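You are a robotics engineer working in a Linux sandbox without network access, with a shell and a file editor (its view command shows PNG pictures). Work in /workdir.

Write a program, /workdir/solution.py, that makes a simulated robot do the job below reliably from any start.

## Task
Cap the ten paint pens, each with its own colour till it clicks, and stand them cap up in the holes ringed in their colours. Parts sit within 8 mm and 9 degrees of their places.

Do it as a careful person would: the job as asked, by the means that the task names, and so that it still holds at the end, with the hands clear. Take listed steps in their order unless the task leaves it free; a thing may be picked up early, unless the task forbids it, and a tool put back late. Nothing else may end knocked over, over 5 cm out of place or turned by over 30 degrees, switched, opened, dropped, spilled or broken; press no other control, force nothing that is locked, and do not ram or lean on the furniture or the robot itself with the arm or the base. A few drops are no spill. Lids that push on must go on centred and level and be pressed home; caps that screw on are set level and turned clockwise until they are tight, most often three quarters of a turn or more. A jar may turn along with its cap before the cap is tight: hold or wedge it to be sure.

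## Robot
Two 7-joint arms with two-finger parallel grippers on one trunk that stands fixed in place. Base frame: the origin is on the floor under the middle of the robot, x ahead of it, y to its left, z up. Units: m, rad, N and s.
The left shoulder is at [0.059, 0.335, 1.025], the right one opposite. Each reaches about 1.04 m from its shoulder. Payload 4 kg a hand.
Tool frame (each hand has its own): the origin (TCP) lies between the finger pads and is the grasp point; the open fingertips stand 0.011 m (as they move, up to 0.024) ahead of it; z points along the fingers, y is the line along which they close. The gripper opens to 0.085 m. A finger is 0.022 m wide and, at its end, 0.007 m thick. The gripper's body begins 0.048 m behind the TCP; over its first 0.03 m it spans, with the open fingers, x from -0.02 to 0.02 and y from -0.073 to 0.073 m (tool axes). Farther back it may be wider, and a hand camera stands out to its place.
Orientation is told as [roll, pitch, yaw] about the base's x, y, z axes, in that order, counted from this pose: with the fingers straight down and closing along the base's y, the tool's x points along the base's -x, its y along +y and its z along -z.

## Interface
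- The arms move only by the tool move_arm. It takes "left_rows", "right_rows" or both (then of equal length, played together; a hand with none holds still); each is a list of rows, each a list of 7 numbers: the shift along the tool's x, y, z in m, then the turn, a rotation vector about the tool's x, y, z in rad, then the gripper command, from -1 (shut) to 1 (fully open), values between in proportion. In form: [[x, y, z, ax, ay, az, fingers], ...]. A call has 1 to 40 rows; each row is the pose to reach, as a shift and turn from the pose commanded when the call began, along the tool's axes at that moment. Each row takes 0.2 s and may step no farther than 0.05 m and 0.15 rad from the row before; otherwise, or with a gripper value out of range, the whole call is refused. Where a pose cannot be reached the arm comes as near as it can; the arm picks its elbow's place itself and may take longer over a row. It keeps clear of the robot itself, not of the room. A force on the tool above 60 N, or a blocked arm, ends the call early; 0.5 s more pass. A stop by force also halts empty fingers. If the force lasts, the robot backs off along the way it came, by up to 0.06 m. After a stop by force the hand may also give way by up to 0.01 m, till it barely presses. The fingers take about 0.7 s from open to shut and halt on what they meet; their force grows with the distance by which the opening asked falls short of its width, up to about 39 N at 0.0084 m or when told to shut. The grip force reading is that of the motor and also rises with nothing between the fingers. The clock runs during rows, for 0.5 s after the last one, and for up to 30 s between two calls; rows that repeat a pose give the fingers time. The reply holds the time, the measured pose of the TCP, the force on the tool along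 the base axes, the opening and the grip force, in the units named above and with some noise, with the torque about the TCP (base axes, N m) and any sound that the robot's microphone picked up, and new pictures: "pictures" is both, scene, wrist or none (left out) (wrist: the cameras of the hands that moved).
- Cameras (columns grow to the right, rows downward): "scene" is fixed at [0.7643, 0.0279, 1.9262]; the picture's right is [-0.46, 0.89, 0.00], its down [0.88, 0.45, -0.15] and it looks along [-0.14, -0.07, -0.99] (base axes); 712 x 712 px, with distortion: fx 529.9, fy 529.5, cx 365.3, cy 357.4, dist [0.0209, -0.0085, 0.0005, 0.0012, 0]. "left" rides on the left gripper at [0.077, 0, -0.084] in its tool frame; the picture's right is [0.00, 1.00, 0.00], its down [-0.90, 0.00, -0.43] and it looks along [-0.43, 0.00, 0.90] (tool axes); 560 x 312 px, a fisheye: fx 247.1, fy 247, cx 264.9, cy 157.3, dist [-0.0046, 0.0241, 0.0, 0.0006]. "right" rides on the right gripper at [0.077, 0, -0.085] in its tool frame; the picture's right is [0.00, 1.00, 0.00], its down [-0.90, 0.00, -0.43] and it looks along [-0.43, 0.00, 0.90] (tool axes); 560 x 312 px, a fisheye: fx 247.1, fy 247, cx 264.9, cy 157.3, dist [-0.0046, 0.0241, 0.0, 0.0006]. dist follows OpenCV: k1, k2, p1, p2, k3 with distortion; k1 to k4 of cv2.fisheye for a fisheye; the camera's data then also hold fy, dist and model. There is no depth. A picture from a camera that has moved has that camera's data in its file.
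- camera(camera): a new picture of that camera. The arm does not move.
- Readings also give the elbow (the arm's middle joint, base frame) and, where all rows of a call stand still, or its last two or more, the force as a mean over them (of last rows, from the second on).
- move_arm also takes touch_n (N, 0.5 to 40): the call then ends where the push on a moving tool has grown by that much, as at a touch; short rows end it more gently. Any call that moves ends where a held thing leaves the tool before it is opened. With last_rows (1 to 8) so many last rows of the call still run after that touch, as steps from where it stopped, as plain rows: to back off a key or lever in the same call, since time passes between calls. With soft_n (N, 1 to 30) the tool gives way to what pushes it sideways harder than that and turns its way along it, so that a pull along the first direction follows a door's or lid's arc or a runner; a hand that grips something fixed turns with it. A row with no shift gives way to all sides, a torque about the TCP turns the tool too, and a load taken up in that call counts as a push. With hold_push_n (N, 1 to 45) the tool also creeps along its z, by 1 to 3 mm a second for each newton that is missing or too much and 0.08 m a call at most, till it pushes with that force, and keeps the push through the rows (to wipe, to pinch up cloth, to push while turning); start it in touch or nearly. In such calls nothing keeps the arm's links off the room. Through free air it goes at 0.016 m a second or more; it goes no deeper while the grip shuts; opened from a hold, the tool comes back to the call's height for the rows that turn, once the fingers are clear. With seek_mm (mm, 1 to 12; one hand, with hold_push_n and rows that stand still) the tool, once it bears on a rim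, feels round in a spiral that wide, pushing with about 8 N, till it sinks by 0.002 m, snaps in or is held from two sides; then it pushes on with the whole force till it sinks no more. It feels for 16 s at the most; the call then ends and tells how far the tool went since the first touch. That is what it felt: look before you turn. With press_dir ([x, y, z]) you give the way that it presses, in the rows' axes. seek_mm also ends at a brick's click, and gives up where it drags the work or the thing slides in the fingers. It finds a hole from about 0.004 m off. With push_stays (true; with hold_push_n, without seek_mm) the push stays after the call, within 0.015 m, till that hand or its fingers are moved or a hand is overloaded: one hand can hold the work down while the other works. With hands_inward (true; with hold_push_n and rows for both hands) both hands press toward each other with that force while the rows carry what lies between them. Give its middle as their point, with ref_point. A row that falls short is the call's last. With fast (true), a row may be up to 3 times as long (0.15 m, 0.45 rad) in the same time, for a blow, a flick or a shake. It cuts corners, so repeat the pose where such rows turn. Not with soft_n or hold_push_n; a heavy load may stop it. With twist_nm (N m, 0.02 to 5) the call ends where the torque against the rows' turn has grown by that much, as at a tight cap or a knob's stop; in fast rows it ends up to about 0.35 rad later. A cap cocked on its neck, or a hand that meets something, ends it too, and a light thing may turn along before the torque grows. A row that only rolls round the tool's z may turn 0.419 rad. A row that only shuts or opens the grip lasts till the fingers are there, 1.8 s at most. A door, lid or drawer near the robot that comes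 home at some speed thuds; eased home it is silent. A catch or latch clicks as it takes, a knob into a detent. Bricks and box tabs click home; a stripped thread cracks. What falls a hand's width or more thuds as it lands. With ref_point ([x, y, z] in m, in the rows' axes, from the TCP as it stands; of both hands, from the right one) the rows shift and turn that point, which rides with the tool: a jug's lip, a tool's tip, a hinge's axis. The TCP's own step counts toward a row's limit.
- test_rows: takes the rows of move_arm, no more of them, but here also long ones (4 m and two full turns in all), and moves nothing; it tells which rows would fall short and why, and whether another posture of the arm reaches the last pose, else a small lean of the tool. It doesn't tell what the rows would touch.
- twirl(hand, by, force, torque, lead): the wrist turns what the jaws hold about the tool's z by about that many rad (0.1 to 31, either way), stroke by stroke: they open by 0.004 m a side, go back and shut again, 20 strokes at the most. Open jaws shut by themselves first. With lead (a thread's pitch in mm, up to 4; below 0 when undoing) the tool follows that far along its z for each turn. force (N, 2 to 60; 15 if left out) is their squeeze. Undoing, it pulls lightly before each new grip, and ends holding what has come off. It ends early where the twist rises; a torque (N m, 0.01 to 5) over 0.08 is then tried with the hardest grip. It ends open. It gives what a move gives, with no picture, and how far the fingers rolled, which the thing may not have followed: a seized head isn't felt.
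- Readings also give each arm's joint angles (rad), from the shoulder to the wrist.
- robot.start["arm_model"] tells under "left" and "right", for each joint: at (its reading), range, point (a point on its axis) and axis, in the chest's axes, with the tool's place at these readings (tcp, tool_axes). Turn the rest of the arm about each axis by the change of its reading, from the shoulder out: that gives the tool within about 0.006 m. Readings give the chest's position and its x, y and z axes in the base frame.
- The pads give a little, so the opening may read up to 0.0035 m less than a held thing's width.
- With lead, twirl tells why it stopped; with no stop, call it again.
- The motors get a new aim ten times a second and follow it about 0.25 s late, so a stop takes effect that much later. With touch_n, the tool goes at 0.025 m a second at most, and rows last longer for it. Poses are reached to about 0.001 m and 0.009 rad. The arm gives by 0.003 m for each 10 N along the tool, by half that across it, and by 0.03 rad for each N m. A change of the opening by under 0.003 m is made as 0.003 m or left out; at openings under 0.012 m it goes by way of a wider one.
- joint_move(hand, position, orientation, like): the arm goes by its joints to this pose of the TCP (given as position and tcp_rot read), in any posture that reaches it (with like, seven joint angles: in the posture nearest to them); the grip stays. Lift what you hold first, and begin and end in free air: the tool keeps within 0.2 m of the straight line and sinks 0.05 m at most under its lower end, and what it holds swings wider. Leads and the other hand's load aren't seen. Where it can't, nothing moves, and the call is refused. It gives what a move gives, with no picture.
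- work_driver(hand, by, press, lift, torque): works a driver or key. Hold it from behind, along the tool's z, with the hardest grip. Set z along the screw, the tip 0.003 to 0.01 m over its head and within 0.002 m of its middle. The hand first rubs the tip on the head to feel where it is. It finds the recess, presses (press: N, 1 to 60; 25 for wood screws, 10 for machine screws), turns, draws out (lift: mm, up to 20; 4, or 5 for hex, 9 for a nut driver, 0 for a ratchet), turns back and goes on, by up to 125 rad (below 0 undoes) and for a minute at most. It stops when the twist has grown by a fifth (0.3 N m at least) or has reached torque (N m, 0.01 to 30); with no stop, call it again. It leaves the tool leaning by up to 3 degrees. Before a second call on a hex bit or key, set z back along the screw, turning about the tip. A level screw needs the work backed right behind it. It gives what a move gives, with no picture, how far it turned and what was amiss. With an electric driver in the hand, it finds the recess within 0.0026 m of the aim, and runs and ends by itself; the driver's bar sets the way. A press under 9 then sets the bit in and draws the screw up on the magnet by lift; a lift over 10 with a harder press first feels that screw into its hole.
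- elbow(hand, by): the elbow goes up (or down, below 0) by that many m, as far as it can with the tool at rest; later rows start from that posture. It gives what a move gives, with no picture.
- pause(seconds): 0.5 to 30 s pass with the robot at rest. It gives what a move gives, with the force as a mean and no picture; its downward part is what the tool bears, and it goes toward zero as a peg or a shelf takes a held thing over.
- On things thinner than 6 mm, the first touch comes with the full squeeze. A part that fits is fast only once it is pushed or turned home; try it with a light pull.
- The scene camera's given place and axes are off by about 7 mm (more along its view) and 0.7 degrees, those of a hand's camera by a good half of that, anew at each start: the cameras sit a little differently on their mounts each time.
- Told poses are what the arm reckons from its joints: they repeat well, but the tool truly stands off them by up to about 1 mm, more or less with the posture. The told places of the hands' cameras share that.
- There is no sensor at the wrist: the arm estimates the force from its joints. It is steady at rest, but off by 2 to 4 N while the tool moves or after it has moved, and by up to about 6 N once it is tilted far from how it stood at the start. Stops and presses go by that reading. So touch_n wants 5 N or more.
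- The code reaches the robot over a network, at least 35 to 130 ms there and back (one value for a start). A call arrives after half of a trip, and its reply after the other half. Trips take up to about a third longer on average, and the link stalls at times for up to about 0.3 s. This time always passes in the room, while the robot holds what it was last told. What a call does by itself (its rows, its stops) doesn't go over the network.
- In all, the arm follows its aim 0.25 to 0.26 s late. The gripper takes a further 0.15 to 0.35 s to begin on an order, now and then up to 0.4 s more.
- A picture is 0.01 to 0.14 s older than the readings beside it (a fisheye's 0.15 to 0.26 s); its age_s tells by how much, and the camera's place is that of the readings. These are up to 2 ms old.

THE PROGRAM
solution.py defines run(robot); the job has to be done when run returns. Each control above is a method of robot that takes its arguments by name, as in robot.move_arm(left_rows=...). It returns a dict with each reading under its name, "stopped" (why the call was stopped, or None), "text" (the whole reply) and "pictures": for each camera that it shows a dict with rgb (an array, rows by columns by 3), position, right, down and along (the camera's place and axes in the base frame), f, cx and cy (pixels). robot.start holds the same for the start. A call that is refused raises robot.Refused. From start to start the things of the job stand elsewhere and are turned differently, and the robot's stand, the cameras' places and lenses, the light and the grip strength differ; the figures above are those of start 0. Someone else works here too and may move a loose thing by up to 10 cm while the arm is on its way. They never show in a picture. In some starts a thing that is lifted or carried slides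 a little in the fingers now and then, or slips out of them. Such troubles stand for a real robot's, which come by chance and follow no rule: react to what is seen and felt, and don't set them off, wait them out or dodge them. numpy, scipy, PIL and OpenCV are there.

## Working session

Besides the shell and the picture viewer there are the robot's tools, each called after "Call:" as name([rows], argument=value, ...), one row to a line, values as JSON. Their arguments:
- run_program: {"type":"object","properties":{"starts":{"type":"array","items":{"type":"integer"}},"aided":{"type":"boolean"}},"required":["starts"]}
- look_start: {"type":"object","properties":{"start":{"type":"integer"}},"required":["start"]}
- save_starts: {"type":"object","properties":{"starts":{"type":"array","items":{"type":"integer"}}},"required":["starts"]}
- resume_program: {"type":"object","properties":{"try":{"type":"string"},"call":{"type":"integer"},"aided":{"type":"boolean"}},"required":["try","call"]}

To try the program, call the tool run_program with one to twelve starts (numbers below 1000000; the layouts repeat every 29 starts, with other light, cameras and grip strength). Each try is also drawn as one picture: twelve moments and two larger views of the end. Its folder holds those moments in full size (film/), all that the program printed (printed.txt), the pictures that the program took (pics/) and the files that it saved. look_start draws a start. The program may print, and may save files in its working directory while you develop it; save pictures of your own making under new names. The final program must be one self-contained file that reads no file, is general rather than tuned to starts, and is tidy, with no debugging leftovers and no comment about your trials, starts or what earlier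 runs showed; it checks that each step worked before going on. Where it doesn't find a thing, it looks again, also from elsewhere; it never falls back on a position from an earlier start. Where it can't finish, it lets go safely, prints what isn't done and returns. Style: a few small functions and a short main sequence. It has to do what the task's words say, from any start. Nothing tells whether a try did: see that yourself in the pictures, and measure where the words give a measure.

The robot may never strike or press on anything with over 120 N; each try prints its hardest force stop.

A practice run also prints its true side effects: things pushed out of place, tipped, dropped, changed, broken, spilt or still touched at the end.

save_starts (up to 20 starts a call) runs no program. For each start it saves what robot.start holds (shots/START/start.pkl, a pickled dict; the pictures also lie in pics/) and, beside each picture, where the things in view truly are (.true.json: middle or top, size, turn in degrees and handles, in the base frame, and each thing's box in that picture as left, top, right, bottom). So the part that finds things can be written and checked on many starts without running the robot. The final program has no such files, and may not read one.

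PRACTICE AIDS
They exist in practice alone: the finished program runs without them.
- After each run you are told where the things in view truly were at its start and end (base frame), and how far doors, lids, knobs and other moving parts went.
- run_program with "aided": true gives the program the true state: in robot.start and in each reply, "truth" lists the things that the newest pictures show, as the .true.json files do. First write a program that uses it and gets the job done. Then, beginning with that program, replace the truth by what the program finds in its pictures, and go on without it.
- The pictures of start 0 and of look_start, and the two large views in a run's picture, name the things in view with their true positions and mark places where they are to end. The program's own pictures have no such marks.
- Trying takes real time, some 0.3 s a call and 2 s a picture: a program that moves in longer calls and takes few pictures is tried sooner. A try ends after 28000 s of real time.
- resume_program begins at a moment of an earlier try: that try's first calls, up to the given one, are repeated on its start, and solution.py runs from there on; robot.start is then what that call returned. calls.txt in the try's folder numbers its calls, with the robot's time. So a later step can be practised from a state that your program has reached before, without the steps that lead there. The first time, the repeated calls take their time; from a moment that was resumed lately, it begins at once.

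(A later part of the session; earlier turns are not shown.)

```bash
cd /workdir && cat src/c_hand.py src/d_table.py
```

```text
# ---------------------------------------------------------------- the arms

class Setback(Exception):
    """A step did not work out; what is known of the things is up to date, so it can be tried anew."""


def fingertip(width):
    return 0.0245 - 0.0135 * (width / 0.085) ** 2


def hand_boxes(width, inner=None):
    """Boxes (low, high) that make up the +y half of a hand; inner takes in what the pads sweep as they shut."""
    gap, tip = width / 2, fingertip(width)
    return np.array([[(-0.011, inner or gap, tip - 0.010), (0.011, gap + 0.007, tip)],
                     [(-0.011, inner or gap, tip - 0.042), (0.011, gap + 0.013, tip - 0.007)],
                     [(-0.018, gap, -0.048), (0.018, gap + 0.034, tip - 0.042)],
                     [(-0.020, -0.020, -0.100), (0.020, max(0.065, gap + 0.03), -0.045)],
                     [(-0.056, -0.020, -0.140), (0.040, 0.040, -0.080)],
                     [(0.040, -0.017, -0.125), (0.099, 0.018, -0.080)],
                     [(-0.080, -0.020, -0.330), (0.046, 0.046, -0.140)]])


def clearance(poses, boxes, balls):
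    """For each tool pose, the least gap between the boxes, mirrored in y, and balls given as x, y, z, radius."""
    local = apply(inv(poses), balls[:, :3]).astype(np.float32)
    x, y, z = local[..., 0], np.abs(local[..., 1]), local[..., 2]
    least = np.full(len(poses), 1.0)
    for low, high in boxes.astype(np.float32):
        dx, dy, dz = (np.maximum(a - v, v - b) for a, b, v in zip(low, high, (x, y, z)))
        gaps = np.sqrt(dx.clip(0) ** 2 + dy.clip(0) ** 2 + dz.clip(0) ** 2) + np.maximum(np.maximum(dx, dy), dz).clip(max=0)
        least = np.minimum(least, (gaps - balls[:, 3]).min(1, initial=1.0))
    return least


def box_corners(boxes):
    return [corners(*box) * (1, side, 1) for box in boxes for side in (1, -1)]


def over(value, limit, scale):
    return (np.maximum(value - limit, 0) / scale) ** 2


def aim(target, distance, heading=0, tilt=0, twist=0):
    """A tool pose that points at target, tilted from straight down toward heading, the camera on the far side."""
    return place(target) @ turn('z', heading) @ turn('y', -tilt) @ turn('x', 180) @ turn('z', twist) @ shift(z=-distance)


class Hand:
    """One arm with its gripper and camera. hold is the pose of its load in the tool frame."""

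    def __init__(self, name, start):
        self.name, self.side = name, 1 if name == 'left' else -1
        self.shoulder = start['chest position'] + np.array(start['arm_model'][name]['point'][1]) @ start['chest axes']
        self.gain = white_balance(start['pictures'][name]['rgb'])
        self.park = aim((0.64, 0.42 * self.side, SAFE_Z), 0, tilt=15)
        self.mount, self.opening, self.load, self.hold = np.eye(4), 0.03, None, None
        self.read(start)

    def read(self, reply):
        self.pose = place(reply[self.name + '_position'], Rotation.from_euler('xyz', reply[self.name + '_tcp_rot']).as_rotvec())
        self.pose = self.pose @ turn('y', 180)
        self.width, self.last_joint = reply[self.name + '_grip_width'], reply[self.name + '_joint angles'][6]
        if self.load:
            self.load.pose = self.pose @ self.hold

    def posture(self, poses):
        """The stretch from shoulder to wrist, the wrist's bend and about the last joint's angle."""
        x, z = poses[..., :3, 0], poses[..., :3, 2]
        wrist = poses[..., :3, 3] - WRIST * z - self.shoulder
        stretch, outward = norm(wrist, axis=-1), unit(wrist * (1, 1, 0))
        at_wrist = np.arccos(((stretch ** 2 + FOREARM ** 2 - UPPER_ARM ** 2) / (2 * stretch * FOREARM)).clip(-1, 1))
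        slope = np.arcsin(wrist[..., 2] / stretch) - at_wrist
        ahead = (z * outward).sum(-1)
        bend = np.arccos((ahead * np.cos(slope) + z[..., 2] * np.sin(slope)).clip(-1, 1))
        level = outward - (ahead / (1.001 - z[..., 2]))[..., None] * (z - (0, 0, 1))
        roll = np.arctan2((np.cross(level, x) * z).sum(-1), (level * x).sum(-1)) - 0.8 * np.cross(outward, z)[..., 2]
        return stretch, bend, (roll * self.side + np.pi) % (2 * np.pi) - np.pi

    def strain(self, poses):
        """0 for easy poses, about 2 at the edge of the arm's range and far more beyond it."""
        stretch, bend, roll = self.posture(poses)
        return (over(stretch, 0.66, 0.05) + over(stretch, 0.72, 0.003) + over(-stretch, -0.38, 0.05)
                + over(bend, 1.5, 0.3) + over(bend, 1.85, 0.03) + over(-bend, -0.35, 0.4)
                + over(np.abs(roll), 1.2, 1.2) + over(np.abs(roll), 2.6, 0.08))

    def raised(self, pose):
        """The pose lifted over all that stands on the table, and drawn in where it would be out of reach."""
        pose = shift(z=max(0, SAFE_Z - pose[2, 3])) @ pose
        wrist = pose[:3, 3] - WRIST * pose[:3, 2] - self.shoulder
        excess = norm(wrist[:2]) - np.sqrt(max(0.71 ** 2 - wrist[2] ** 2, 0))
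        return place(-max(excess, 0) * unit(wrist * (1, 1, 0))) @ pose

    def path(self, goals):
        """Poses a row apart through the goals, rolling the way that keeps the last joint in its range."""
        poses, last_joint = [self.pose], self.last_joint
        for goal in goals:
            start, change = poses[-1], inv(poses[-1]) @ goal
            swing = unit(np.cross((0, 0, 1), change[:3, 2])) * np.arccos(change[2, 2].clip(-1, 1))
            twist = steps(place(turn=-swing) @ change)[5]
            if abs(twist) + norm(swing) > 0.3:
                wanted = (self.posture(goal)[2] - last_joint) * self.side
                twist += 2 * np.pi * np.round((wanted - twist) / (2 * np.pi))
            last_joint += twist * self.side
            count = int(max(norm(change[:3, 3]) / 0.048, np.hypot(norm(swing), twist) / 0.145)) + 1
            part = np.arange(1, count + 1)[:, None] / count
            poses += list(start @ place(part * change[:3, 3], part * swing) @ place(turn=part * (0, 0, twist)))
        return np.array(poses[1:])

    def pieces(self):
        return [apply(self.pose, points) for points in box_corners(hand_boxes(self.width))]

    def balls(self, pose, width):
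        """Balls along the edges of the hand, were it at this pose."""
        edges = [beads(points[k], points[k + 1], 0.001) for points in box_corners(hand_boxes(width)) for k in (0, 2, 4, 6)]
        balls = np.vstack([edge[np.linspace(0, len(edge) - 1, 5).astype(int)] for edge in edges])
        return np.c_[apply(pose, balls[:, :3]), balls[:, 3]]


class Rig:
    """Both arms; every move keeps the hands' readings up to date."""

    def __init__(self, robot):
        self.robot = robot
        self.hands = [Hand(name, robot.start) for name in ('left', 'right')]

    def other(self, hand):
        return self.hands[hand is self.hands[0]]

    def holder(self, thing):
        return next((hand for hand in self.hands if hand.load is thing), None)

    def move(self, goals, settle=0, **options):
        """Moves each given hand through its list of poses; the hands finish together and rest for settle rows."""
        paths = {hand: hand.path(poses) for hand, poses in goals.items()}
        length, origins = max(map(len, paths.values())) + settle, {hand: hand.pose for hand in goals}
        for first in range(0, length, 40):
            rows = {}
            for hand, path in paths.items():
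                poses = path[np.minimum(np.arange(first, min(first + 40, length)), len(path) - 1)]
                fingers = np.full(len(poses), hand.opening / 0.0425 - 1)
                rows[hand.name + '_rows'] = np.c_[steps(inv(origins[hand]) @ poses), fingers].tolist()
                origins[hand] = poses[-1]
            reply = self.robot.move_arm(**rows, **options)
            for hand in self.hands:
                hand.read(reply)
            if reply['stopped']:
                break
        for hand in self.hands:
            if hand.load and hand.width < 0.009:
                lost, hand.load = hand.load, None
                lost.pose = None
                raise Setback(f'{lost} slipped from the {hand.name} hand')
        return reply

    def fingers(self, hand, opening):
        hand.opening = opening
        self.move({hand: [hand.pose]})

    def look(self, *hands):
        pieces = [piece for hand in self.hands for piece in hand.pieces()]
        return [View(self.robot.camera(camera=hand.name)['pictures'][hand.name], hand).without(pieces) for hand in hands]


# ---------------------------------------------------------------- the table

class Table:
    """What is known of the things. A thing's pose is None while it is lost."""

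    def __init__(self):
        self.stand, self.trays = Thing('stand'), [Thing('tray'), Thing('tray')]
        self.pens = {colour: Thing('pen', colour) for colour in PAINTS}
        self.caps = {colour: Thing('cap', colour) for colour in PAINTS}
        self.stood = []

    def things(self, but=()):
        every = [self.stand, *self.trays, *self.pens.values(), *self.caps.values()]
        return [thing for thing in every if thing.pose is not None and thing not in but]

    def balls(self, but=()):
        return np.vstack([np.zeros((0, 4))] + [thing.balls() for thing in self.things(but)])

    def floor(self, point):
        """The height of what lies under a point."""
        tops = [(tray, TRAY_HALF, TRAY_FLOOR) for tray in self.trays] + [(self.stand, STAND_HALF, STAND_HEIGHT)]
        return TABLE_Z + max([0] + [height for thing, half, height in tops if thing.pose is not None
                                    and (np.abs((inv(thing.pose) @ (*point[:3], 1))[:2]) < half).all()])

    def seat(self, colour):
        """The pose of a pen that stands in its hole."""
        return self.stand.pose @ place(HOLES[colour]) @ shift(z=PEN_HALF - HOLE_DEPTH) @ turn('y', -90)

    def strip(self, margin=0.0):
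        """The low and high corner of the stretch of cloth along the table's front where the work lies."""
        middle = np.mean([tray.pose[0, 3] for tray in self.trays if tray.pose is not None] or 0.66)
        return np.array([middle - 0.16, -0.66]) - margin, np.array([middle + 0.17, 0.66]) + margin

    def guesses(self, thing, views, low, high):
        """Poses between low and high in which the thing may rest."""
        if thing.kind == 'stand':
            return scan(thing.parts(), views, TABLE_Z + STAND_HEIGHT, low, high, np.arange(0, 360, 4), 1)
        if thing.kind == 'tray':
            return scan(thing.parts(), views, TABLE_Z, low, high, np.arange(-40, 41, 4), 1)
        is_cap, guesses = thing.kind == 'cap', []
        yaws = np.arange(0, 180, 15) if is_cap else np.arange(0, 360, 6)
        for pose in scan(thing.parts(), views, TABLE_Z + (0.013 if is_cap else 0.018), low, high, yaws, 4 if is_cap else 2):
            floor = self.floor(pose[:3, 3])
            pose, racked = shift(z=floor - pose[2, 3]) @ pose, not is_cap and floor == TABLE_Z + TRAY_FLOOR
            guesses.append(shift(z=RACK_HEIGHT - TRAY_FLOOR if racked else CAP_R) @ pose)
            if is_cap:
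                guesses.append(pose @ shift(z=CAP_HALF) @ turn('y', -90))
        return guesses

    def unhidden(self, thing, views):
        """The views without what might be mistaken for the thing."""
        hiders = [self.pens[colour] for colour in self.stood]
        if thing.kind != 'stand':
            hiders += [self.stand, self.pens[thing.colour]] if thing.kind == 'cap' else [self.stand]
        pieces = [piece for other in hiders if other.pose is not None for piece in other.pieces()]
        return [view.without(pieces, 1) for view in views]

    def find(self, thing, views, low, high):
        """Looks for a thing between low and high; sets its pose, or None."""
        views = self.unhidden(thing, views)
        guesses = self.guesses(thing, views, low, high) + ([] if thing.pose is None else [thing.pose])
        pose, _ = max((slide(thing, guess, views, 0.004) for guess in guesses), key=lambda found: found[1])
        pose, match = slide(thing, pose, views, 0.0015)
        if thing.colour and len(views) > 1:
            propped = fit(thing.parts(), pose, views, (0.003, 0.003, 0.008, 0, 0.1, 0.03))
            if propped[1] > match + 0.1:
                pose, match = propped
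        thing.match = match
        thing.pose = pose if match > 0.45 else None
        if thing is self.stand and thing.pose is not None:
            for colour in self.stood:
                self.pens[colour].pose = self.seat(colour)

    def recheck(self, thing, views, reach=0.12):
        """Looks for a thing round its last known place."""
        low, high = self.strip()
        self.find(thing, views, thing.pose[:2, 3] - reach, np.minimum(thing.pose[:2, 3] + reach, np.maximum(high, thing.pose[:2, 3] + 0.02)))
        return thing.pose is not None

    def find_all(self, views, but=(), margin=0.0):
        self.find(self.stand, views, (0.45, -0.35), (0.9, 0.35))
        for tray, side in zip(self.trays, (1, -1)):
            self.find(tray, views, (0.45, 0.3 * side - 0.25), (0.9, 0.3 * side + 0.25))
        for thing in [*self.pens.values(), *self.caps.values()]:
            if thing not in but and thing.colour not in self.stood:
                self.find(thing, views, *self.strip(margin if thing.pose is None else 0))


def slide(thing, guess, views, error):
    """Fits a thing that rests on a level surface, where it can only shift and swivel."""
    up, size = np.abs(guess[2, :3]) > 0.7, {'cap': 0.03, 'stand': 0.2, 'tray': 0.2}.get(thing.kind, 0.1)
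    return fit(thing.parts(), guess, views, np.r_[error * ~up, error / size * up * (0, 1, 1)], 0.002)


def ring_sightings(view, stand):
    """Where the view shows the middles of the stand's rings: pairs of a place on the stand and a pixel."""
    guess = scan(stand.parts(), [view], stand.pose[2, 3], stand.pose[:2, 3] - 0.03, stand.pose[:2, 3] + 0.03,
                 np.degrees(steps(stand.pose)[5]) + np.arange(-4, 5, 2), 1)[0]
    pose = fit(stand.parts(), guess, [view], (0.003, 0.003, 0.003, 0.01, 0.01, 0.02))[0]
    for (looks, points), hole in zip(stand.parts(), HOLES.values()):
        if view.sample(view.open, apply(pose, (points - hole) * 1.3 + hole)[None]).min() > 0.9:
            ring, match = fit([(looks, points - hole)], pose @ place(hole), [view], (0.001, 0.001, 0, 0, 0, 0))
            if match > 0.5:
                yield hole, view.pixels(ring[None, :3, 3])[0]


def solve_mounts(hands, views, stand):
    """Corrects where the cameras sit on the hands, so that all views agree on the stand; tells whether they do."""
    sightings = [(view, *map(np.array, zip(*seen))) for view in views if (seen := list(ring_sightings(view, stand)))]
    if any(sum(len(holes) for view, holes, _ in sightings if view.hand is hand) < 12 for hand in hands):
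        return False
    level = place((*stand.pose[:2, 3], TABLE_Z + STAND_HEIGHT), (0, 0, steps(stand.pose)[5]))
    expected = np.array([(1, 1, 0.001, 0.008, 0.008, 1)] + [(0.004,) * 3 + (0.007,) * 3] * 2).ravel()

    def misses(x):
        moved, *mounts = place(*np.split(x.reshape(3, 6), 2, axis=1))
        return np.concatenate([(view.pixels(apply(level @ moved, holes), view.told @ mounts[hands.index(view.hand)]) - pixels).ravel()
                               for view, holes, pixels in sightings] + [0.5 * x / expected])

    best = least_squares(misses, np.zeros(18), x_scale=0.01, loss='soft_l1', f_scale=0.5)
    solve_mounts.last=best,sightings,level
    if best.fun[:-18].std() > 0.8:
        return False
    for hand, x in zip(hands, best.x.reshape(3, 6)[1:]):
        hand.mount = place(x[:3], x[3:])
    return True
```

```bash
cd /workdir && cat src/e_plan.py src/f_job.py src/g_run.py
```

```text
# ---------------------------------------------------------------- planning

HOVER, APART, TIP = 0.07, 0.075, fingertip(0.016)


def hold_at(station, deep, lean):
    """A rod's pose in the tool frame: gripped at station along it, the fingertips deep past its axis.

    At lean 0 its x axis points to the camera's side, at 90 into the hand.
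    """
    return shift(z=TIP - deep) @ turn('y', lean) @ shift(x=-station)


def lean_of(hold):
    return np.degrees(np.arctan2(-hold[2, 0], hold[0, 0]))


def centred(hold):
    """The nearest pose that shut fingers allow."""
    return shift(x=hold[0, 3], z=hold[2, 3]) @ turn('y', lean_of(hold))


def tightness(gap):
    return over(-gap, -0.004, 0.0025) + over(-gap, 0, 0.001)


def plan_pick(hand, thing, table, station):
    """The grip on a lying or upright rod with the most room round the fingers: its cost, tool pose and opening."""
    middle, is_cap, upright = thing.pose[:3, 3], thing.kind == 'cap', abs(thing.pose[2, 0]) > 0.7
    balls = table.balls(but=[thing])
    distance = norm(balls[:, :3] - middle, axis=1)
    balls = balls[(distance < 0.075) | ((distance < 0.25) & (balls[:, 2] + balls[:, 3] > TABLE_Z + 0.035))]
    boxes, floor = hand_boxes(0.0205, CAP_R), table.floor(middle)
    tips = np.vstack(box_corners(boxes[:4]))
    if upright:
        base = place(middle) @ turn('y', -90)
        starts = [(base @ turn('x', roll), 90, 0, (0.003, 0.002, 15, 35)) for roll in (0, 90, 180, 270)]
        station, deep = 0.008, 0.008
    else:
        axis = thing.pose[:3, 0]
        base = place(middle) @ turn('z', np.degrees(np.arctan2(axis[1], axis[0]))) @ turn('y', -np.degrees(np.arcsin(axis[2])))
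        starts = [(base @ turn('x', 180), 0, flip, (0.01, 0.003, 15, 12)) for flip in (0, 180)]
        deep = 0.0055 if is_cap else 0.009
    plans = []
    for base, lean, flip, spread in starts:
        def tools(m):
            return base @ turn('x', m[:, 3]) @ inv(hold_at(station + m[:, 0], deep + m[:, 1], lean + m[:, 2])) @ turn('z', flip)

        def cost(m):
            poses = tools(m)
            return (tightness(clearance(poses, boxes, balls)) + tightness(apply(poses, tips)[..., 2].min(1) - floor + 0.002)
                    + over(-m[:, 1], 0, 0.005) + over(-deep - m[:, 1], 0.002, 0.001) + over(m[:, 1], 0, 0.003)
                    + (m[:, 0] / 0.014) ** 2 + over(np.abs(m[:, 0]), 0.018, 0.002)
                    + over(np.arccos(-poses[:, 2, 2].clip(-1, 1)), 0, 0.8)
                    + hand.strain(poses @ shift(z=-HOVER)) + over(hand.posture(poses)[0], 0.715, 0.003)
                    + 0.1 * norm(steps(inv(hand.pose) @ poses)[:, 3:], axis=1))

        best = maximise(lambda m: -cost(m), np.array(spread), 9, 140)[None]
        spare = clearance(tools(best), boxes, balls)[0] - 0.003
        plans.append((cost(best)[0], tools(best)[0], 0.0205 + np.clip(spare, 0, 0.006)))
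        plan_pick.last=plans[-1][0],best[0]+(0,deep,0,0),spare+.003
        plans[-1]+=(plan_pick.last,)
    best=min(plans, key=lambda plan: plan[0]); plan_pick.last=best[3]
    return best[:3]


def show_pose(holder_pose, pose, pen_pose):
    """Where the second hand waits beside its meeting pose, so that each camera sees the other's load."""
    camera, axis = pose[..., :3, 0] - pose[..., :3, 2], pen_pose[..., :3, 0]
    across = unit(camera - axis * (camera * axis).sum(-1, keepdims=True))
    return place(APART * (holder_pose[..., :3, 2] + across)) @ pose


def plan_meeting(holder, second, holds, width, centre):
    """Places holder's pen in the air for the second hand to have it in one of holds.

    Returns the pen's pose, the second hand's roll about it and the hold.
    """
    options = list(itertools.product(range(0, 360, 30), holds))
    grips = np.array([turn('x', roll) @ inv(hold) for roll, hold in options])
    first = inv(holder.hold)
    gaps = clearance(grips, hand_boxes(width), holder.balls(first, holder.width))
    between = np.degrees(np.arccos((grips[:, :3, 1] @ first[:3, 1]).clip(-1, 1)))
    awkward = tightness(gaps - 0.003) + ((between - 90) / 40) ** 2
    heading, rise, spin = np.array(list(itertools.product(range(0, 360, 20), range(-45, 61, 15), range(0, 360, 20)))).T
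    pens = place(centre) @ turn('z', heading) @ turn('y', -rise) @ turn('x', spin) @ shift(x=-0.02)

    def cost(hand, poses):
        lowest = apply(poses, np.vstack(box_corners(hand_boxes(0.03)[4:])))[..., 2].min(-1)
        return (hand.strain(poses) + over(poses[:, 2, 2], -0.6, 0.4) + over(hand.side * poses[:, 1, 2], -0.4, 0.3)
                + over(-lowest, -0.96, 0.02))

    own = cost(holder, pens @ first) + (rise / 90) ** 2
    pens, own = pens[np.argsort(own)[:250]], np.sort(own)[:250]
    plans = []
    for k in np.argsort(awkward)[:24]:
        total = own + awkward[k] + cost(second, pens @ grips[k]) + cost(second, show_pose(pens @ first, pens @ grips[k], pens))
        plans.append((total.min(), pens[total.argmin()], *options[k]))
    plan_meeting.last=min(plan[0] for plan in plans)
    return min(plans, key=lambda plan: plan[0])[1:]


def plan_standing(hand, hold, table, colour):
    """The cost and tool pose of the easiest way to stand a pen that is held so."""
    yaw, short = np.array(list(itertools.product(range(0, 360, 10), (0, 0.007, 0.014)))).T
    poses = table.seat(colour) @ turn('x', yaw) @ shift(x=short) @ inv(hold)
    balls = np.vstack([table.stand.balls()] + [table.pens[other].balls() for other in table.stood])
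    cost = (hand.strain(poses) + hand.strain(shift(z=0.145 - short) @ poses) + 60 * short
            + tightness(clearance(poses, hand_boxes(0.026), balls) - 0.002)
            + over(np.arccos(-poses[:, 2, 2].clip(-1, 1)), 0, 0.9) + over(poses[:, 2, 2], -0.5, 0.05))
    return cost.min(), poses[cost.argmin()]


def plan_watch(watcher, hole, worker, pose):
    """A pose from which to see a pen go into its hole, clear of the hand at pose that brings it."""
    heading, tilt = np.array(list(itertools.product(range(20, 130, 10), (45, 55)))).T
    poses = aim(hole + (0, 0, 0.04), 0.21, -watcher.side * heading, tilt)
    gaps = clearance(poses, hand_boxes(0.03), np.vstack([worker.balls(shift(z=z) @ pose, 0.03) for z in (0, 0.07, 0.145)]))
    sideways = np.abs(unit(poses[:, :2, 2]) @ pose[:2, 1])
    return poses[np.argmin(watcher.strain(poses) + over(-gaps, -0.07, 0.02) + over(-sideways, -1, 0.5))]



def plan_laying(hand, table):
    """The tool pose that sets the hand's load down on a free patch of cloth."""
    low, high = table.strip(-0.08)
    x, y = np.array(list(itertools.product(np.linspace(low[0], high[0], 8), np.linspace(low[1], high[1], 50)))).T
    lean, spots = lean_of(hand.hold), np.c_[x, y, np.full(len(x), TABLE_Z)]
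    poses = aim(spots, 0, -20 * hand.side) @ turn('y', np.round(lean / 90) * 90 - lean) @ place(-hand.hold[:3, 3])
    lowest = apply(poses @ hand.hold, np.vstack([points for _, points in hand.load.parts()]))[..., 2].min(1)
    poses = shift(z=TABLE_Z + 0.001 - lowest) @ poses
    balls = table.balls(but=[hand.load])
    room = (norm(spots[:, None, :2] - balls[:, :2], axis=2) - np.where(balls[:, 2] > TABLE_Z + 0.06, 0.06, 0)).min(1, initial=1)
    cost = (over(-room, -0.05 if hand.load.kind == 'cap' else -0.09, 0.005) + hand.strain(poses @ shift(z=-HOVER))
            + 5 * norm(spots - hand.pose[:3, 3], axis=1) + [100 * (table.floor(spot) > TABLE_Z) for spot in spots])
    return poses[cost.argmin()]

# ---------------------------------------------------------------- the job

class Job:
    def __init__(self, robot):
        self.rig, self.table = Rig(robot), Table()

    def loads(self):
        return [hand.load for hand in self.rig.hands if hand.load]

    def travel(self, goals):
        """Takes the hands to their goals, over the top of what is in the way; a hand with no goal parks."""
        routes, balls = {}, self.table.balls(but=self.loads())
        for hand in self.rig.hands:
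            goal = goals.get(hand, hand.park)
            poses, boxes = hand.path([goal])[:-1], hand_boxes(max(hand.width, hand.opening))
            lowest = apply(poses, np.vstack([*box_corners(boxes), apply(hand.hold, rod((-0.07, 0.01), (0.07, 0.01)))[::6]]
                                            if hand.load else box_corners(boxes)))[..., 2].min(1, initial=2)
            tall = balls[balls[:, 2] > TABLE_Z + 0.06]
            near = (norm(poses[:, None, :2, 3] - tall[:, :2], axis=2) < 0.18).any(1)
            blocked = (lowest < np.where(near, TABLE_Z + 0.15, TABLE_Z + 0.055)).any()
            close = norm(steps(inv(hand.pose) @ goal) / (0.02, 0.02, 0.1, 0.2, 0.2, 0.2)) < 1
            routes[hand] = [hand.raised(hand.pose), hand.raised(goal), goal] if blocked and not close else [goal]
        reply = self.rig.move(routes, settle=2)
        for hand, route in routes.items():
            if reply['stopped'] or norm(steps(inv(hand.pose) @ route[-1]) / np.repeat((0.008, 0.06), 3)) > 1:
                raise Setback(f'the {hand.name} hand did not get to its goal ({reply["stopped"]})')

    def table_views(self, *hands):
        pieces = [piece for load in self.loads() for piece in load.pieces()]
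        return [view.without(pieces, 3) for view in self.rig.look(*hands)]

    def survey(self, attempt=0):
        """Pictures of the whole work area; each further attempt looks from other places."""
        views, heading = [], (0, -30, 20)[attempt % 3]
        for x in (0.56, 0.75):
            self.travel({hand: aim((x, (0.3 + heading / 400) * hand.side, TABLE_Z), 0.25, heading * hand.side, 20) for hand in self.rig.hands})
            views += self.table_views(*self.rig.hands)
        return views

    def prepare(self):
        """Calibrates both cameras on the stand's rings and finds everything."""
        stand = self.table.stand
        for attempt in range(4):
            overview = self.survey(attempt)
            self.table.find(stand, overview, (0.45, -0.35), (0.9, 0.35))
            if stand.pose is None:
                continue
            views = []
            for distance, tilt, twist in ((0.13, 38, -85), (0.19, 42, 0), (0.13, 38, 85)):
                self.travel({hand: aim(stand.pose[:3, 3], distance, -70 * hand.side, tilt, twist * hand.side) for hand in self.rig.hands})
                views += self.rig.look(*self.rig.hands)
            if solve_mounts(self.rig.hands, views + overview, stand):
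                self.table.find_all(overview)
                return
        raise Setback('the stand was not seen well enough to calibrate the cameras')

    def locate(self, thing):
        """Looks again, from other places and farther round, while the thing is lost."""
        for attempt in range(4):
            if thing.pose is None:
                self.table.find_all(self.survey(attempt), self.loads(), 0.06 * attempt)
        if thing.pose is None:
            raise Setback(f'{thing} is not to be seen')

    def sight_grip(self, hand, thing, station):
        """Hovers over a thing till a fresh picture confirms the planned grip."""
        hand.opening, seen = 0.036, False
        for _ in range(4):
            cost, grip, opening = plan_pick(hand, thing, self.table, station)
            hover = grip @ shift(z=-HOVER)
            if seen and norm(steps(inv(hand.pose) @ hover) / np.repeat((0.045, 0.5), 3)) < 1:
                return grip, opening
            self.travel({hand: hover})
            views = self.table_views(hand)
            for other in self.table.things(but=[thing, self.table.stand, *self.loads()]):
                if other.kind in ('cap', 'tray') and norm(other.balls()[:, :3] - thing.pose[:3, 3], axis=1).min() < 0.05:
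                    pose, match = slide(other, other.pose, views, 0.0015)
                    other.pose = pose if match > 0.5 else other.pose
            seen = self.table.recheck(thing, views)
            if not seen:
                raise Setback(f'{thing} is not where it was')
        raise Setback(f'no steady view of {thing}')

    def pick(self, hand, thing, station=0.0):
        self.locate(thing)
        grip, hand.opening = self.sight_grip(hand, thing, station)
        self.rig.move({hand: [grip @ shift(z=-0.05), grip @ shift(z=-0.022)]}, settle=2)
        self.rig.move({hand: [grip]}, touch_n=8)
        if norm(hand.pose[:3, 3] - grip[:3, 3]) < 0.007:
            self.rig.fingers(hand, 0)
            if 0.011 < hand.width < 0.019:
                hand.load, hand.hold = thing, centred(inv(hand.pose) @ thing.pose)
                self.rig.move({hand: [shift(z=0.02) @ hand.pose, shift(z=0.02) @ hand.pose @ shift(z=-0.06)]}, settle=1)
                if hand.width > 2 * (CAP_R if thing.kind == 'cap' else PEN_R) - 0.0012:
                    return
                self.put_down(hand)
                raise Setback(f'{thing} was held by the fingertips only and is laid in the open')
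            self.rig.fingers(hand, 0.024)
        self.rig.move({hand: [hand.pose @ shift(z=-HOVER)]})
        raise Setback(f'missed {thing}')

    def release(self, hand, opening, retreat):
        hand.load = None
        self.rig.fingers(hand, opening)
        self.rig.move({hand: [hand.pose @ shift(z=-retreat)]}, settle=1)

    def put_down(self, hand):
        pose = plan_laying(hand, self.table)
        self.travel({hand: shift(z=0.08) @ pose})
        self.rig.move({hand: [shift(z=0.015) @ pose]}, settle=2)
        self.rig.move({hand: [pose]}, touch_n=7)
        self.release(hand, 0.028, HOVER)

    def check_holds(self, views):
        """Measures how each load sits in its fingers."""
        for hand in self.rig.hands:
            if hand.load:
                pose, hand.load.match = fit(hand.load.parts(), hand.load.pose, views, (0.003, 0.0005, 0.003, 0, 0.05, 0.005))
                hand.hold = centred(inv(hand.pose) @ pose)
                hand.load.pose = hand.pose @ hand.hold

    def meet(self, holder, second, holds, width):
        """Brings the hands together and measures their loads; returns second's roll about the pen and its hold."""
        centre = (np.clip(np.mean(self.table.strip(), 0)[0] + 0.02, 0.6, 0.68), 0, 1.03)
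        pen, roll, hold = plan_meeting(holder, second, holds, width, centre)
        first = pen @ inv(holder.hold)
        self.travel({holder: first, second: show_pose(first, pen @ turn('x', roll) @ inv(hold), pen)})
        self.check_holds(self.rig.look(holder, second))
        return roll, hold

    def line_up(self, holder, second, pose):
        """Brings the second hand from beside the meeting place to pose."""
        self.rig.move({second: [show_pose(holder.pose, pose, holder.load.pose), pose]}, settle=1)

    def hand_over(self, giver, holds):
        pen, taker = giver.load, self.rig.other(giver)
        taker.opening = 0.032
        roll, hold = self.meet(giver, taker, holds, 0.032)
        grip = pen.pose @ turn('x', roll) @ inv(hold)
        self.line_up(giver, taker, grip @ shift(z=-0.04))
        self.rig.move({taker: [grip]}, settle=1)
        self.rig.fingers(taker, 0)
        if not 0.012 < taker.width < 0.018:
            self.rig.fingers(taker, 0.032)
            self.rig.move({taker: [taker.pose @ shift(z=-HOVER)]})
            raise Setback(f'the {taker.name} hand missed {pen}')
        taker.load, taker.hold = pen, centred(inv(taker.pose) @ pen.pose)
        self.release(giver, 0.032, HOVER)

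    def press_cap(self, pen_hand, cap_hand):
        pen, cap = pen_hand.load, cap_hand.load
        roll, _ = self.meet(pen_hand, cap_hand, [cap_hand.hold @ shift(x=-CAP_SEAT)], cap_hand.width)
        home, outward = pen.pose @ turn('x', roll) @ shift(x=CAP_SEAT) @ inv(cap_hand.hold), pen.pose[:3, 0]
        self.line_up(pen_hand, cap_hand, place(0.045 * outward) @ home)
        heard = self.rig.move({cap_hand: [place(0.003 * outward) @ home]}, touch_n=9).get('heard')
        short = (inv(pen.pose) @ cap.pose)[0, 3] - CAP_SEAT
        for push in (0.028, 0.040, 0.052):
            if short < 0.024 and heard != 'snap':
                depths = [*np.arange(0.006, push, 0.006), push, push, push / 2, 0.002]
                heard = self.rig.move({cap_hand: [place(-depth * outward) @ cap_hand.pose for depth in depths]}).get('heard')
        if heard != 'snap':
            self.rig.move({cap_hand: [place(0.06 * outward) @ home]})
            if short > 0.024:
                cap_hand.hold = centred(cap_hand.hold @ turn('y', 180))
            raise Setback(f'{cap} did not click; it touched {short * 1000:.0f} mm short')
        pen.kind = 'capped pen'
        del self.table.caps[pen.colour]
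        self.release(cap_hand, 0.032, HOVER)

    def stand_pen(self, hand):
        pen, watcher, table = hand.load, self.rig.other(hand), self.table
        self.locate(table.stand)
        for _ in range(3):
            grip = plan_standing(hand, hand.hold, table, pen.colour)[1]
            seat = table.seat(pen.colour)
            self.travel({hand: shift(z=seat[2, 3] + 0.145 - (grip @ hand.hold)[2, 3]) @ grip,
                         watcher: plan_watch(watcher, seat[:3, 3] - (0, 0, PEN_HALF - HOLE_DEPTH), hand, grip)})
            self.check_holds(views := self.rig.look(watcher, hand))
            if not table.recheck(table.stand, [view.without(pen.pieces(), 2) for view in views]):
                raise Setback('the stand is not where it was')
            if norm(table.seat(pen.colour)[:2, 3] - pen.pose[:2, 3]) < 0.02:
                break
        grip = plan_standing(hand, hand.hold, table, pen.colour)[1]
        short = (grip @ hand.hold)[2, 3] - table.seat(pen.colour)[2, 3]
        above = shift(z=HOLE_DEPTH + 0.012 - short) @ grip
        self.rig.move({hand: [shift(z=0.145 - short) @ grip, above]}, settle=2)
        self.rig.look(watcher, hand)
        self.rig.move({hand: [above]})
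        self.rig.move({hand: [shift(z=-0.006) @ grip]}, touch_n=7)
        if pen.pose[2, 3] - table.seat(pen.colour)[2, 3] > HOLE_DEPTH - 0.012:
            self.rig.move({hand: [shift(z=0.13) @ hand.pose]})
            raise Setback(f'{pen} missed its hole')
        self.release(hand, 0.026, 0.06)
        table.stood.append(pen.colour)
        pen.pose = table.seat(pen.colour)
        self.rig.look(watcher)

    def easiest(self, thing, station=0.0):
        """The cost of picking a thing up with the better hand, and that hand."""
        return min(((plan_pick(hand, thing, self.table, station)[0], hand) for hand in self.rig.hands), key=lambda plan: plan[0])

    def fetch_pen(self, hand, pen):
        other = self.rig.other(hand)
        if self.rig.holder(pen) is None:
            self.locate(pen)
            if plan_pick(hand, pen, self.table, -0.012)[0] < plan_pick(other, pen, self.table, -0.033)[0] + 2:
                self.pick(hand, pen, -0.012)
            else:
                if other.load:
                    self.put_down(other)
                self.pick(other, pen, -0.033)
        if other.load is pen:
            self.hand_over(other, [hold_at(station, 0.009, lean) for station in (0.004, -0.045) for lean in (0, 180)])

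    def check_mouth(self, hand):
        """Sees whether the end of the held cap that faces the camera is the dark mouth or the closed end."""
        cap, view = hand.load, self.rig.look(hand)[0]
        pose, _ = fit(cap.parts(), cap.pose, [view], (0.002, 0.0005, 0.002, 0, 0.03, 0.005))
        end = np.sign((inv(pose) @ view.pose[:, 3])[0]) * CAP_HALF
        middle, rim = view.sample(view.rgb, apply(pose, rod((end, 0.003), (end, 0.0075))).reshape(2, -1, 3)).mean((1, 2))
        cap.dark = middle / rim, middle / np.mean(PAINTS[cap.colour])
        if abs(hand.hold[2, 0]) < 0.7 and (middle < 0.85 * rim) == (end > 0):
            hand.hold = centred(hand.hold @ turn('y', 180))
            cap.pose = hand.pose @ hand.hold

    def cap_pen(self, pen, cap):
        self.locate(cap)
        cap_hand = self.rig.holder(cap) or self.easiest(cap)[1]
        pen_hand = self.rig.other(cap_hand)
        self.fetch_pen(pen_hand, pen)
        if cap_hand.load is None:
            self.pick(cap_hand, cap)
            self.check_mouth(cap_hand)
        self.press_cap(pen_hand, cap_hand)

    def regrip(self, pen):
        """Passes a capped pen between the hands till one has it by the cap in a way that can stand it."""
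        tops = [hold_at(0.057, 0.009, 90 - tilt) for tilt in (0, 15, 25, 35, 45, 55)]
        for _ in range(3):
            holder = self.rig.holder(pen)
            if plan_standing(holder, holder.hold, self.table, pen.colour)[0] < 8:
                return holder
            costs = {hand: [plan_standing(hand, hold, self.table, pen.colour)[0] for hold in tops] for hand in self.rig.hands}
            taker = self.rig.other(holder)
            if min(costs[taker]) < max(5, min(costs[holder])):
                self.hand_over(holder, [tops[np.argmin(costs[taker])]])
            else:
                self.hand_over(holder, [hold_at(station, 0.009, lean) for station in (0.018, 0.004, -0.045) for lean in (0, 180)])
        raise Setback(f'found no grip to stand {pen}')

    def finish_pen(self, colour):
        """Takes one pen from whatever state it is in to its hole."""
        pen = self.table.pens[colour]
        if pen.kind == 'pen':
            self.cap_pen(pen, self.table.caps[colour])
        elif self.rig.holder(pen) is None:
            self.locate(pen)
            self.pick(self.easiest(pen, -0.012)[1], pen, -0.012)
        self.stand_pen(self.regrip(pen))

    def difficulty(self, colour):
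        """Low where the cap is easy to take, or where standing pens would later be in the way."""
        things = [thing for thing in (self.table.pens[colour], self.table.caps.get(colour)) if thing]
        if any(thing.pose is None for thing in [*things, self.table.stand]):
            return np.inf
        holes = apply(self.table.stand.pose, np.array(list(HOLES.values())))
        room = min(norm(holes[:, :2] - thing.pose[:2, 3], axis=1).min() for thing in things)
        return self.easiest(things[-1])[0] + 40 * min(room, 0.15)

    def let_go(self):
        """Lays down whatever is held and parks the hands."""
        for hand in self.rig.hands:
            if hand.load:
                self.put_down(hand)
        self.travel({})


def attempt(step, *arguments, tries=1):
    """Tries a step till it works; tells whether it did."""
    for _ in range(tries):
        try:
            step(*arguments)
            return True
        except Setback as setback:
            print('Setback:', setback)
    return False


def run(robot):
    job, rounds = Job(robot), dict.fromkeys(PAINTS, 0)
    if attempt(job.prepare, tries=2):
        while todo := [colour for colour in PAINTS if colour not in job.table.stood and rounds[colour] < 2]:
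            colour = min(todo, key=lambda colour: (rounds[colour], job.difficulty(colour)))
            rounds[colour] += 1
            if not attempt(job.finish_pen, colour, tries=5):
                attempt(job.let_go, tries=3)
    attempt(job.let_go, tries=3)
    undone = [colour for colour in PAINTS if colour not in job.table.stood]
    print('Not done: ' + ', '.join(undone) if undone else 'All ten pens are capped and stand in their holes.')
```

```bash
cd /workdir && cat mk.sh dbg.py probe1.py edit.py lg.sh rv.py t39.py; ls runs | tail -20
```

```text
cd /workdir; cat src/*.py > sol.py; cat sol.py dbg.py $1 > solution.py; python3 -c "import solution"

# ======== practice instrumentation
import pickle, time, traceback, functools
np.set_printoptions(suppress=True, precision=1, linewidth=200)
_LOG = open('log.txt', 'w'); _T0 = time.time(); _S = dict(t=0, calls=0, pics=0, truth={}, job=None); _PICS = []
def say(*a): print('%5.0f %6.1f c%d p%d' % (time.time() - _T0, _S['t'], _S['calls'], _S['pics']), *a, file=_LOG, flush=True)
def P(p): return None if p is None else np.r_[p[:3, 3] * 1e3, np.degrees(np.arctan2(p[1, 0], p[0, 0])), np.degrees(np.arcsin(p[2, 0].clip(-1,1)))]
def H(h): return np.r_[h[0, 3] * 1e3, h[2, 3] * 1e3, np.degrees(np.arctan2(-h[2, 0], h[0, 0]))]
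def TR(thing):
    n = 'pen stand' if thing.kind == 'stand' else thing.colour + (' pen cap' if thing.kind == 'cap' else ' paint pen'); t = _S['truth'].get(n)
    if not t or thing.pose is None: return None
    return thing.pose[:3, 3] * 1e3 - np.array(t['centre']) * 1e3 - ([0, 0, 21] if thing.kind == 'stand' else 0)
def TH(h):
    t = _S['fresh'].get(h.load.colour + (' pen cap' if h.load.kind == 'cap' else ' paint pen'))
    if not t: return None
    q = inv(h.pose) @ np.r_[t['centre'], 1]; a = np.radians(t['yaw'] + 90); e = np.radians(t['tilt'])
    return np.r_[q[[0, 2]] * 1e3, q[1] * 1e3], t['tilt'], round(np.degrees(np.arccos(h.load.pose[2, 0])))
class Spy:
    def __init__(s, robot): s.robot = robot; s.start = robot.start; s.Refused = robot.Refused
    def move_arm(s, **k):
        r = s.robot.move_arm(**k); _S['fresh'] = {}; _S['t'] = r['time']; _S['calls'] += 1
        hs = [h for h in ('left', 'right') if h + '_rows' in k]
        say('   mv', len(k[hs[0] + '_rows']), {a: b for a, b in k.items() if 'rows' not in a} or '', r['stopped'] or '', r.get('heard') or '',
            *['%s%s p%s w%.1f F%s q%s' % (h[0], '*' * (h in hs), np.array(r[h + '_position']) * 1e3, r[h + '_grip_width'] * 1e3, np.array(r[h + '_contact_force']), np.array(r[h + '_joint angles'])[2:]) for h in ('left', 'right') if h in hs or 'touch_n' in k])
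        return r
    def camera(s, camera):
        r = s.robot.camera(camera=camera); _S['calls'] += 1; _S['pics'] += 1; j = _S['job']
        _S['truth'].update({t['name']: t for t in r.get('truth', [])})
        _S['fresh'].update({t['name']: t for t in r.get('truth', [])})
        p = dict(r['pictures'][camera]); p['rgb'] = cv2.imencode('.png', p['rgb'])[1]
        _PICS.append(dict(cam=camera, pic=p, truth=r.get('truth'), tag=_S.get('tag'), stood=list(j.table.stood),
            hands=[dict(pose=h.pose, width=h.width, mount=h.mount, gain=h.gain, hold=h.hold, load=h.load and (h.load.kind, h.load.colour)) for h in j.rig.hands],
            things=[(t.kind, t.colour, t.pose) for t in j.table.things()]))
        return r
def _wrap(cls, name, after=None, before=None):
    f = getattr(cls, name)
    def g(s, *a, **k):
        old = _S.get('tag')
        if cls is Job: _S['tag'] = name if name not in ('check_holds',) else old
        b = before(s, *a, **k) if before else None
        try: r = f(s, *a, **k)
        except Setback as e:
            if not hasattr(e, 'said'): say('SETBACK', e); e.said = 1
            raise
        finally: _S['tag'] = old
        if after: after(s, r, b, *a, **k)
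        return r
    setattr(cls, name, g)
_init = Job.__init__
def _jinit(s, robot): _init(s, Spy(robot)); _S['job'] = s
Job.__init__ = _jinit
_wrap(Table, 'find', lambda s, r, b, t, *a: say('  find', t.colour, t.kind, P(t.pose), 'match %.2f' % t.match, 'err', TR(t)))
_wrap(Job, 'prepare', lambda s, *a: say('mounts', solve_mounts.last[0].x * 1e3, 'rms %.2f' % solve_mounts.last[0].fun[:-18].std(), [len(x[1]) for x in solve_mounts.last[1]]))
_wrap(Job, 'sight_grip', lambda s, r, b, h, t, st: say('  grip', h.name, t.colour, t.kind, 'cost %.1f' % plan_pick.last[0], plan_pick.last[1] * [1e3, 1e3, 1, 1], 'gap %.1f' % (plan_pick.last[2] * 1e3), 'open %.1f' % (r[1] * 1e3)))
_wrap(Job, 'check_holds', lambda s, r, b, v: [say('  hold', h.name, h.load.kind, b[h], '->', H(h.hold), 'match %.2f' % h.load.match, 'true', TH(h)) for h in s.rig.hands if h.load], lambda s, v: {h: H(h.hold) for h in s.rig.hands if h.load})
_wrap(Job, 'meet', lambda s, r, *a: say('  meet cost %.1f roll' % plan_meeting.last, r[0], H(r[1]), 'pen', P(a[1].load.pose)))
_wrap(Job, 'check_mouth', lambda s, r, b, h: say('  mouth dark %.2f %.2f' % h.load.dark, H(h.hold)))
for _n in ('survey', 'put_down', 'pick', 'hand_over', 'press_cap', 'stand_pen', 'finish_pen'):
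    _wrap(Job, _n, None, functools.partial(lambda n, s, *a: say(n.upper(), *[getattr(x, 'name', None) or getattr(x, 'kind', None) or (x if isinstance(x, str) else '') for x in a]), _n))
_mv = Rig.move
def _move(s, goals, *a, **k):
    ps = {h: h.path(goals[h]) if h in goals else h.pose[None] for h in s.hands}; n = max(map(len, ps.values())); A, B = s.hands; g = []
    for i in range(n):
        pa, pb = (ps[h][min(i, len(ps[h]) - 1)] for h in s.hands)
        if norm(pa[:3, 3] - pb[:3, 3]) < .4:
            gg = clearance(pa[None], hand_boxes(A.width), B.balls(pb, B.width))[0]
            if len(goals) > 1:
                for h, p, o, q in ((A, pa, B, pb), (B, pb, A, pa)):
                    if h.load: gg = min(gg, clearance(q[None], hand_boxes(o.width), Thing(h.load.kind, '', p @ h.hold).balls())[0])
            g.append(gg)
    if g and min(g) < .015: say('  CLOSE', np.array(g) * 1e3)
    return _mv(s, goals, *a, **k)
Rig.move = _move
_run = run
def run(robot):
    try: (globals().get('probe') or _run)(robot)
    except Exception: say(traceback.format_exc()); print(traceback.format_exc()[-300:])
    finally: say('END'); pickle.dump(_PICS, open('pics.pkl', 'wb'))
def probe(robot):
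    job = Job(robot); job.prepare()
    for _ in range(3):
        attempt(job.finish_pen, min([c for c in PAINTS if c not in job.table.stood], key=job.difficulty), tries=3)
def sub(f,a,b,n=1):
    f='/workdir/src/'+f if '/' not in f else f
    s=open(f).read(); assert s.count(a)>=1,(f,a); open(f,'w').write(s.replace(a,b) if n==0 else s.replace(a,b,n))
def between(f,start,end,new):
    f='/workdir/src/'+f if '/' not in f else f
    s=open(f).read(); a=s.index(start); b=s.index(end,a+1) if end else len(s); open(f,'w').write(s[:a]+new+s[b:])
# usage: lg.sh run  -> condensed log after prepare
sed -n '/mounts/,$p' /workdir/runs/$1/log.txt | grep -v "   mv" | sed 's/array//; s/  */ /g' | cut -c1-170
"""replay helpers for pics.pkl"""
import sys,pickle,cv2,numpy as np,types,glob
sys.path.insert(0,'/workdir')
import sol as S
from show import sheet
np.set_printoptions(suppress=True,precision=1,linewidth=200)
def load(run):
    d=glob.glob(f'/workdir/runs/{run}*')[0] if not run.startswith('/') else run
    return pickle.load(open(d+'/pics.pkl','rb'))
def rgb(r): return cv2.imdecode(r['pic']['rgb'],1)
def hands(r,mounts=None):
    hs=[]
    for i,(n,h) in enumerate(zip(('left','right'),r['hands'])):
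        o=S.Hand.__new__(S.Hand); o.__dict__.update(h); o.name=n; o.side=1-2*i; o.shoulder=np.array([.059,.335*o.side,1.025]); o.last_joint=0
        if mounts is not None: o.mount=mounts[i]
        if o.load: o.load=S.Thing(*o.load,o.pose@o.hold)
        hs.append(o)
    return hs
def view(r,mounts=None,mask=True):
    hs=hands(r,mounts); v=S.View(dict(r['pic'],rgb=rgb(r)),hs[r['cam']=='right'])
    return v.without([p for h in hs for p in h.pieces()]) if mask else v
def things(r): return [S.Thing(*t) for t in r['things']]
def draw(v,ths,scale=2,crop=None,gamma=.7,col=(255,255,0),pieces=()):
    im=(255*(v.picture['rgb']/255.)**gamma).astype(np.uint8); im=cv2.resize(im,None,fx=scale,fy=scale,interpolation=cv2.INTER_CUBIC)
    for q in [S.apply(t.pose,p) for t in ths if t.pose is not None for _,p in t.parts()]+list(pieces):
        if S.apply(np.linalg.inv(v.pose),q)[:,2].min()>.005:
            e=v.pixels(S.outline(q,v.pose[:3,3],.002)[0])
            for u in (e+.5)*scale-.5:
                if 0<=u[0]<im.shape[1]-1 and 0<=u[1]<im.shape[0]-1: im[int(round(u[1])),int(round(u[0]))]=col
    if crop is not None:
        c,w,h=crop; c=v.pixels(np.array([c]))[0] if len(c)==3 else c
        im=cv2.getRectSubPix(im,(w*scale,h*scale),(float(c[0]*scale),float(c[1]*scale)))
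    return im
if __name__=='__main__':
    L=load(sys.argv[1]); ims=[]
    for i in sys.argv[2:]:
        r=L[int(i)-1]; ims.append(draw(view(r,mask=False),things(r)))
    sheet(ims,'v/a.png',2,.85)
from rv import *
from numpy.linalg import inv,norm
import sys,time
def groups(L):
    i=10
    while i<len(L)-1:
        a,b=L[i],L[i+1]
        if a['tag'] in('press_cap','hand_over','stand_pen') and b['tag']==a['tag'] and a['cam']!=b['cam'] and np.allclose(a['hands'][0]['pose'],b['hands'][0]['pose']): yield i; i+=2
        else: i+=1
def err(pose,t,h):
    d=(pose[:3,3]-t['centre'])@h.pose[:3,:3]*1e3; tilt=np.degrees(np.arccos(pose[2,0]))
    return np.r_[d[0],d[2],tilt-t['tilt']]
if __name__=='__main__':
  for run in sys.argv[1:]:
    L=load(run)
    for i in groups(L):
        vs=[view(L[i]),view(L[i+1])]; T={t['name']:t for r in L[i:i+2] for t in r['truth']}
        for h in hands(L[i]):
            if not h.load: continue
            t=T.get(h.load.colour+(' pen cap' if h.load.kind=='cap' else ' paint pen'))
            if not t: continue
            out=[]
            for pert in ((0,0,0),(.004,.003,4),(-.01,0,0),(0,0,-12)):
                g=h.pose@S.shift(pert[0],0,.015+pert[1])@S.turn('y',pert[2])@S.shift(z=-.015)@h.hold
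                p,m=S.fit(h.load.parts(),g,vs,(.003,.0005,.003,0,.05,.005)); out.append('%s %.2f'%(err(p,t,h),m))
            print(run[-2:],i+1,L[i]['tag'][:5],h.load.colour,h.load.kind[:6],err(h.load.pose,t,h),'|',*out)
005_start0
006_start0
007_start0
008_start11
008_start13
008_start15
008_start19
008_start20
008_start24
008_start25
008_start26
008_start27
008_start4
009_start0
009_start13
009_start25
010_start0
010_start11
010_start13
010_start25
```

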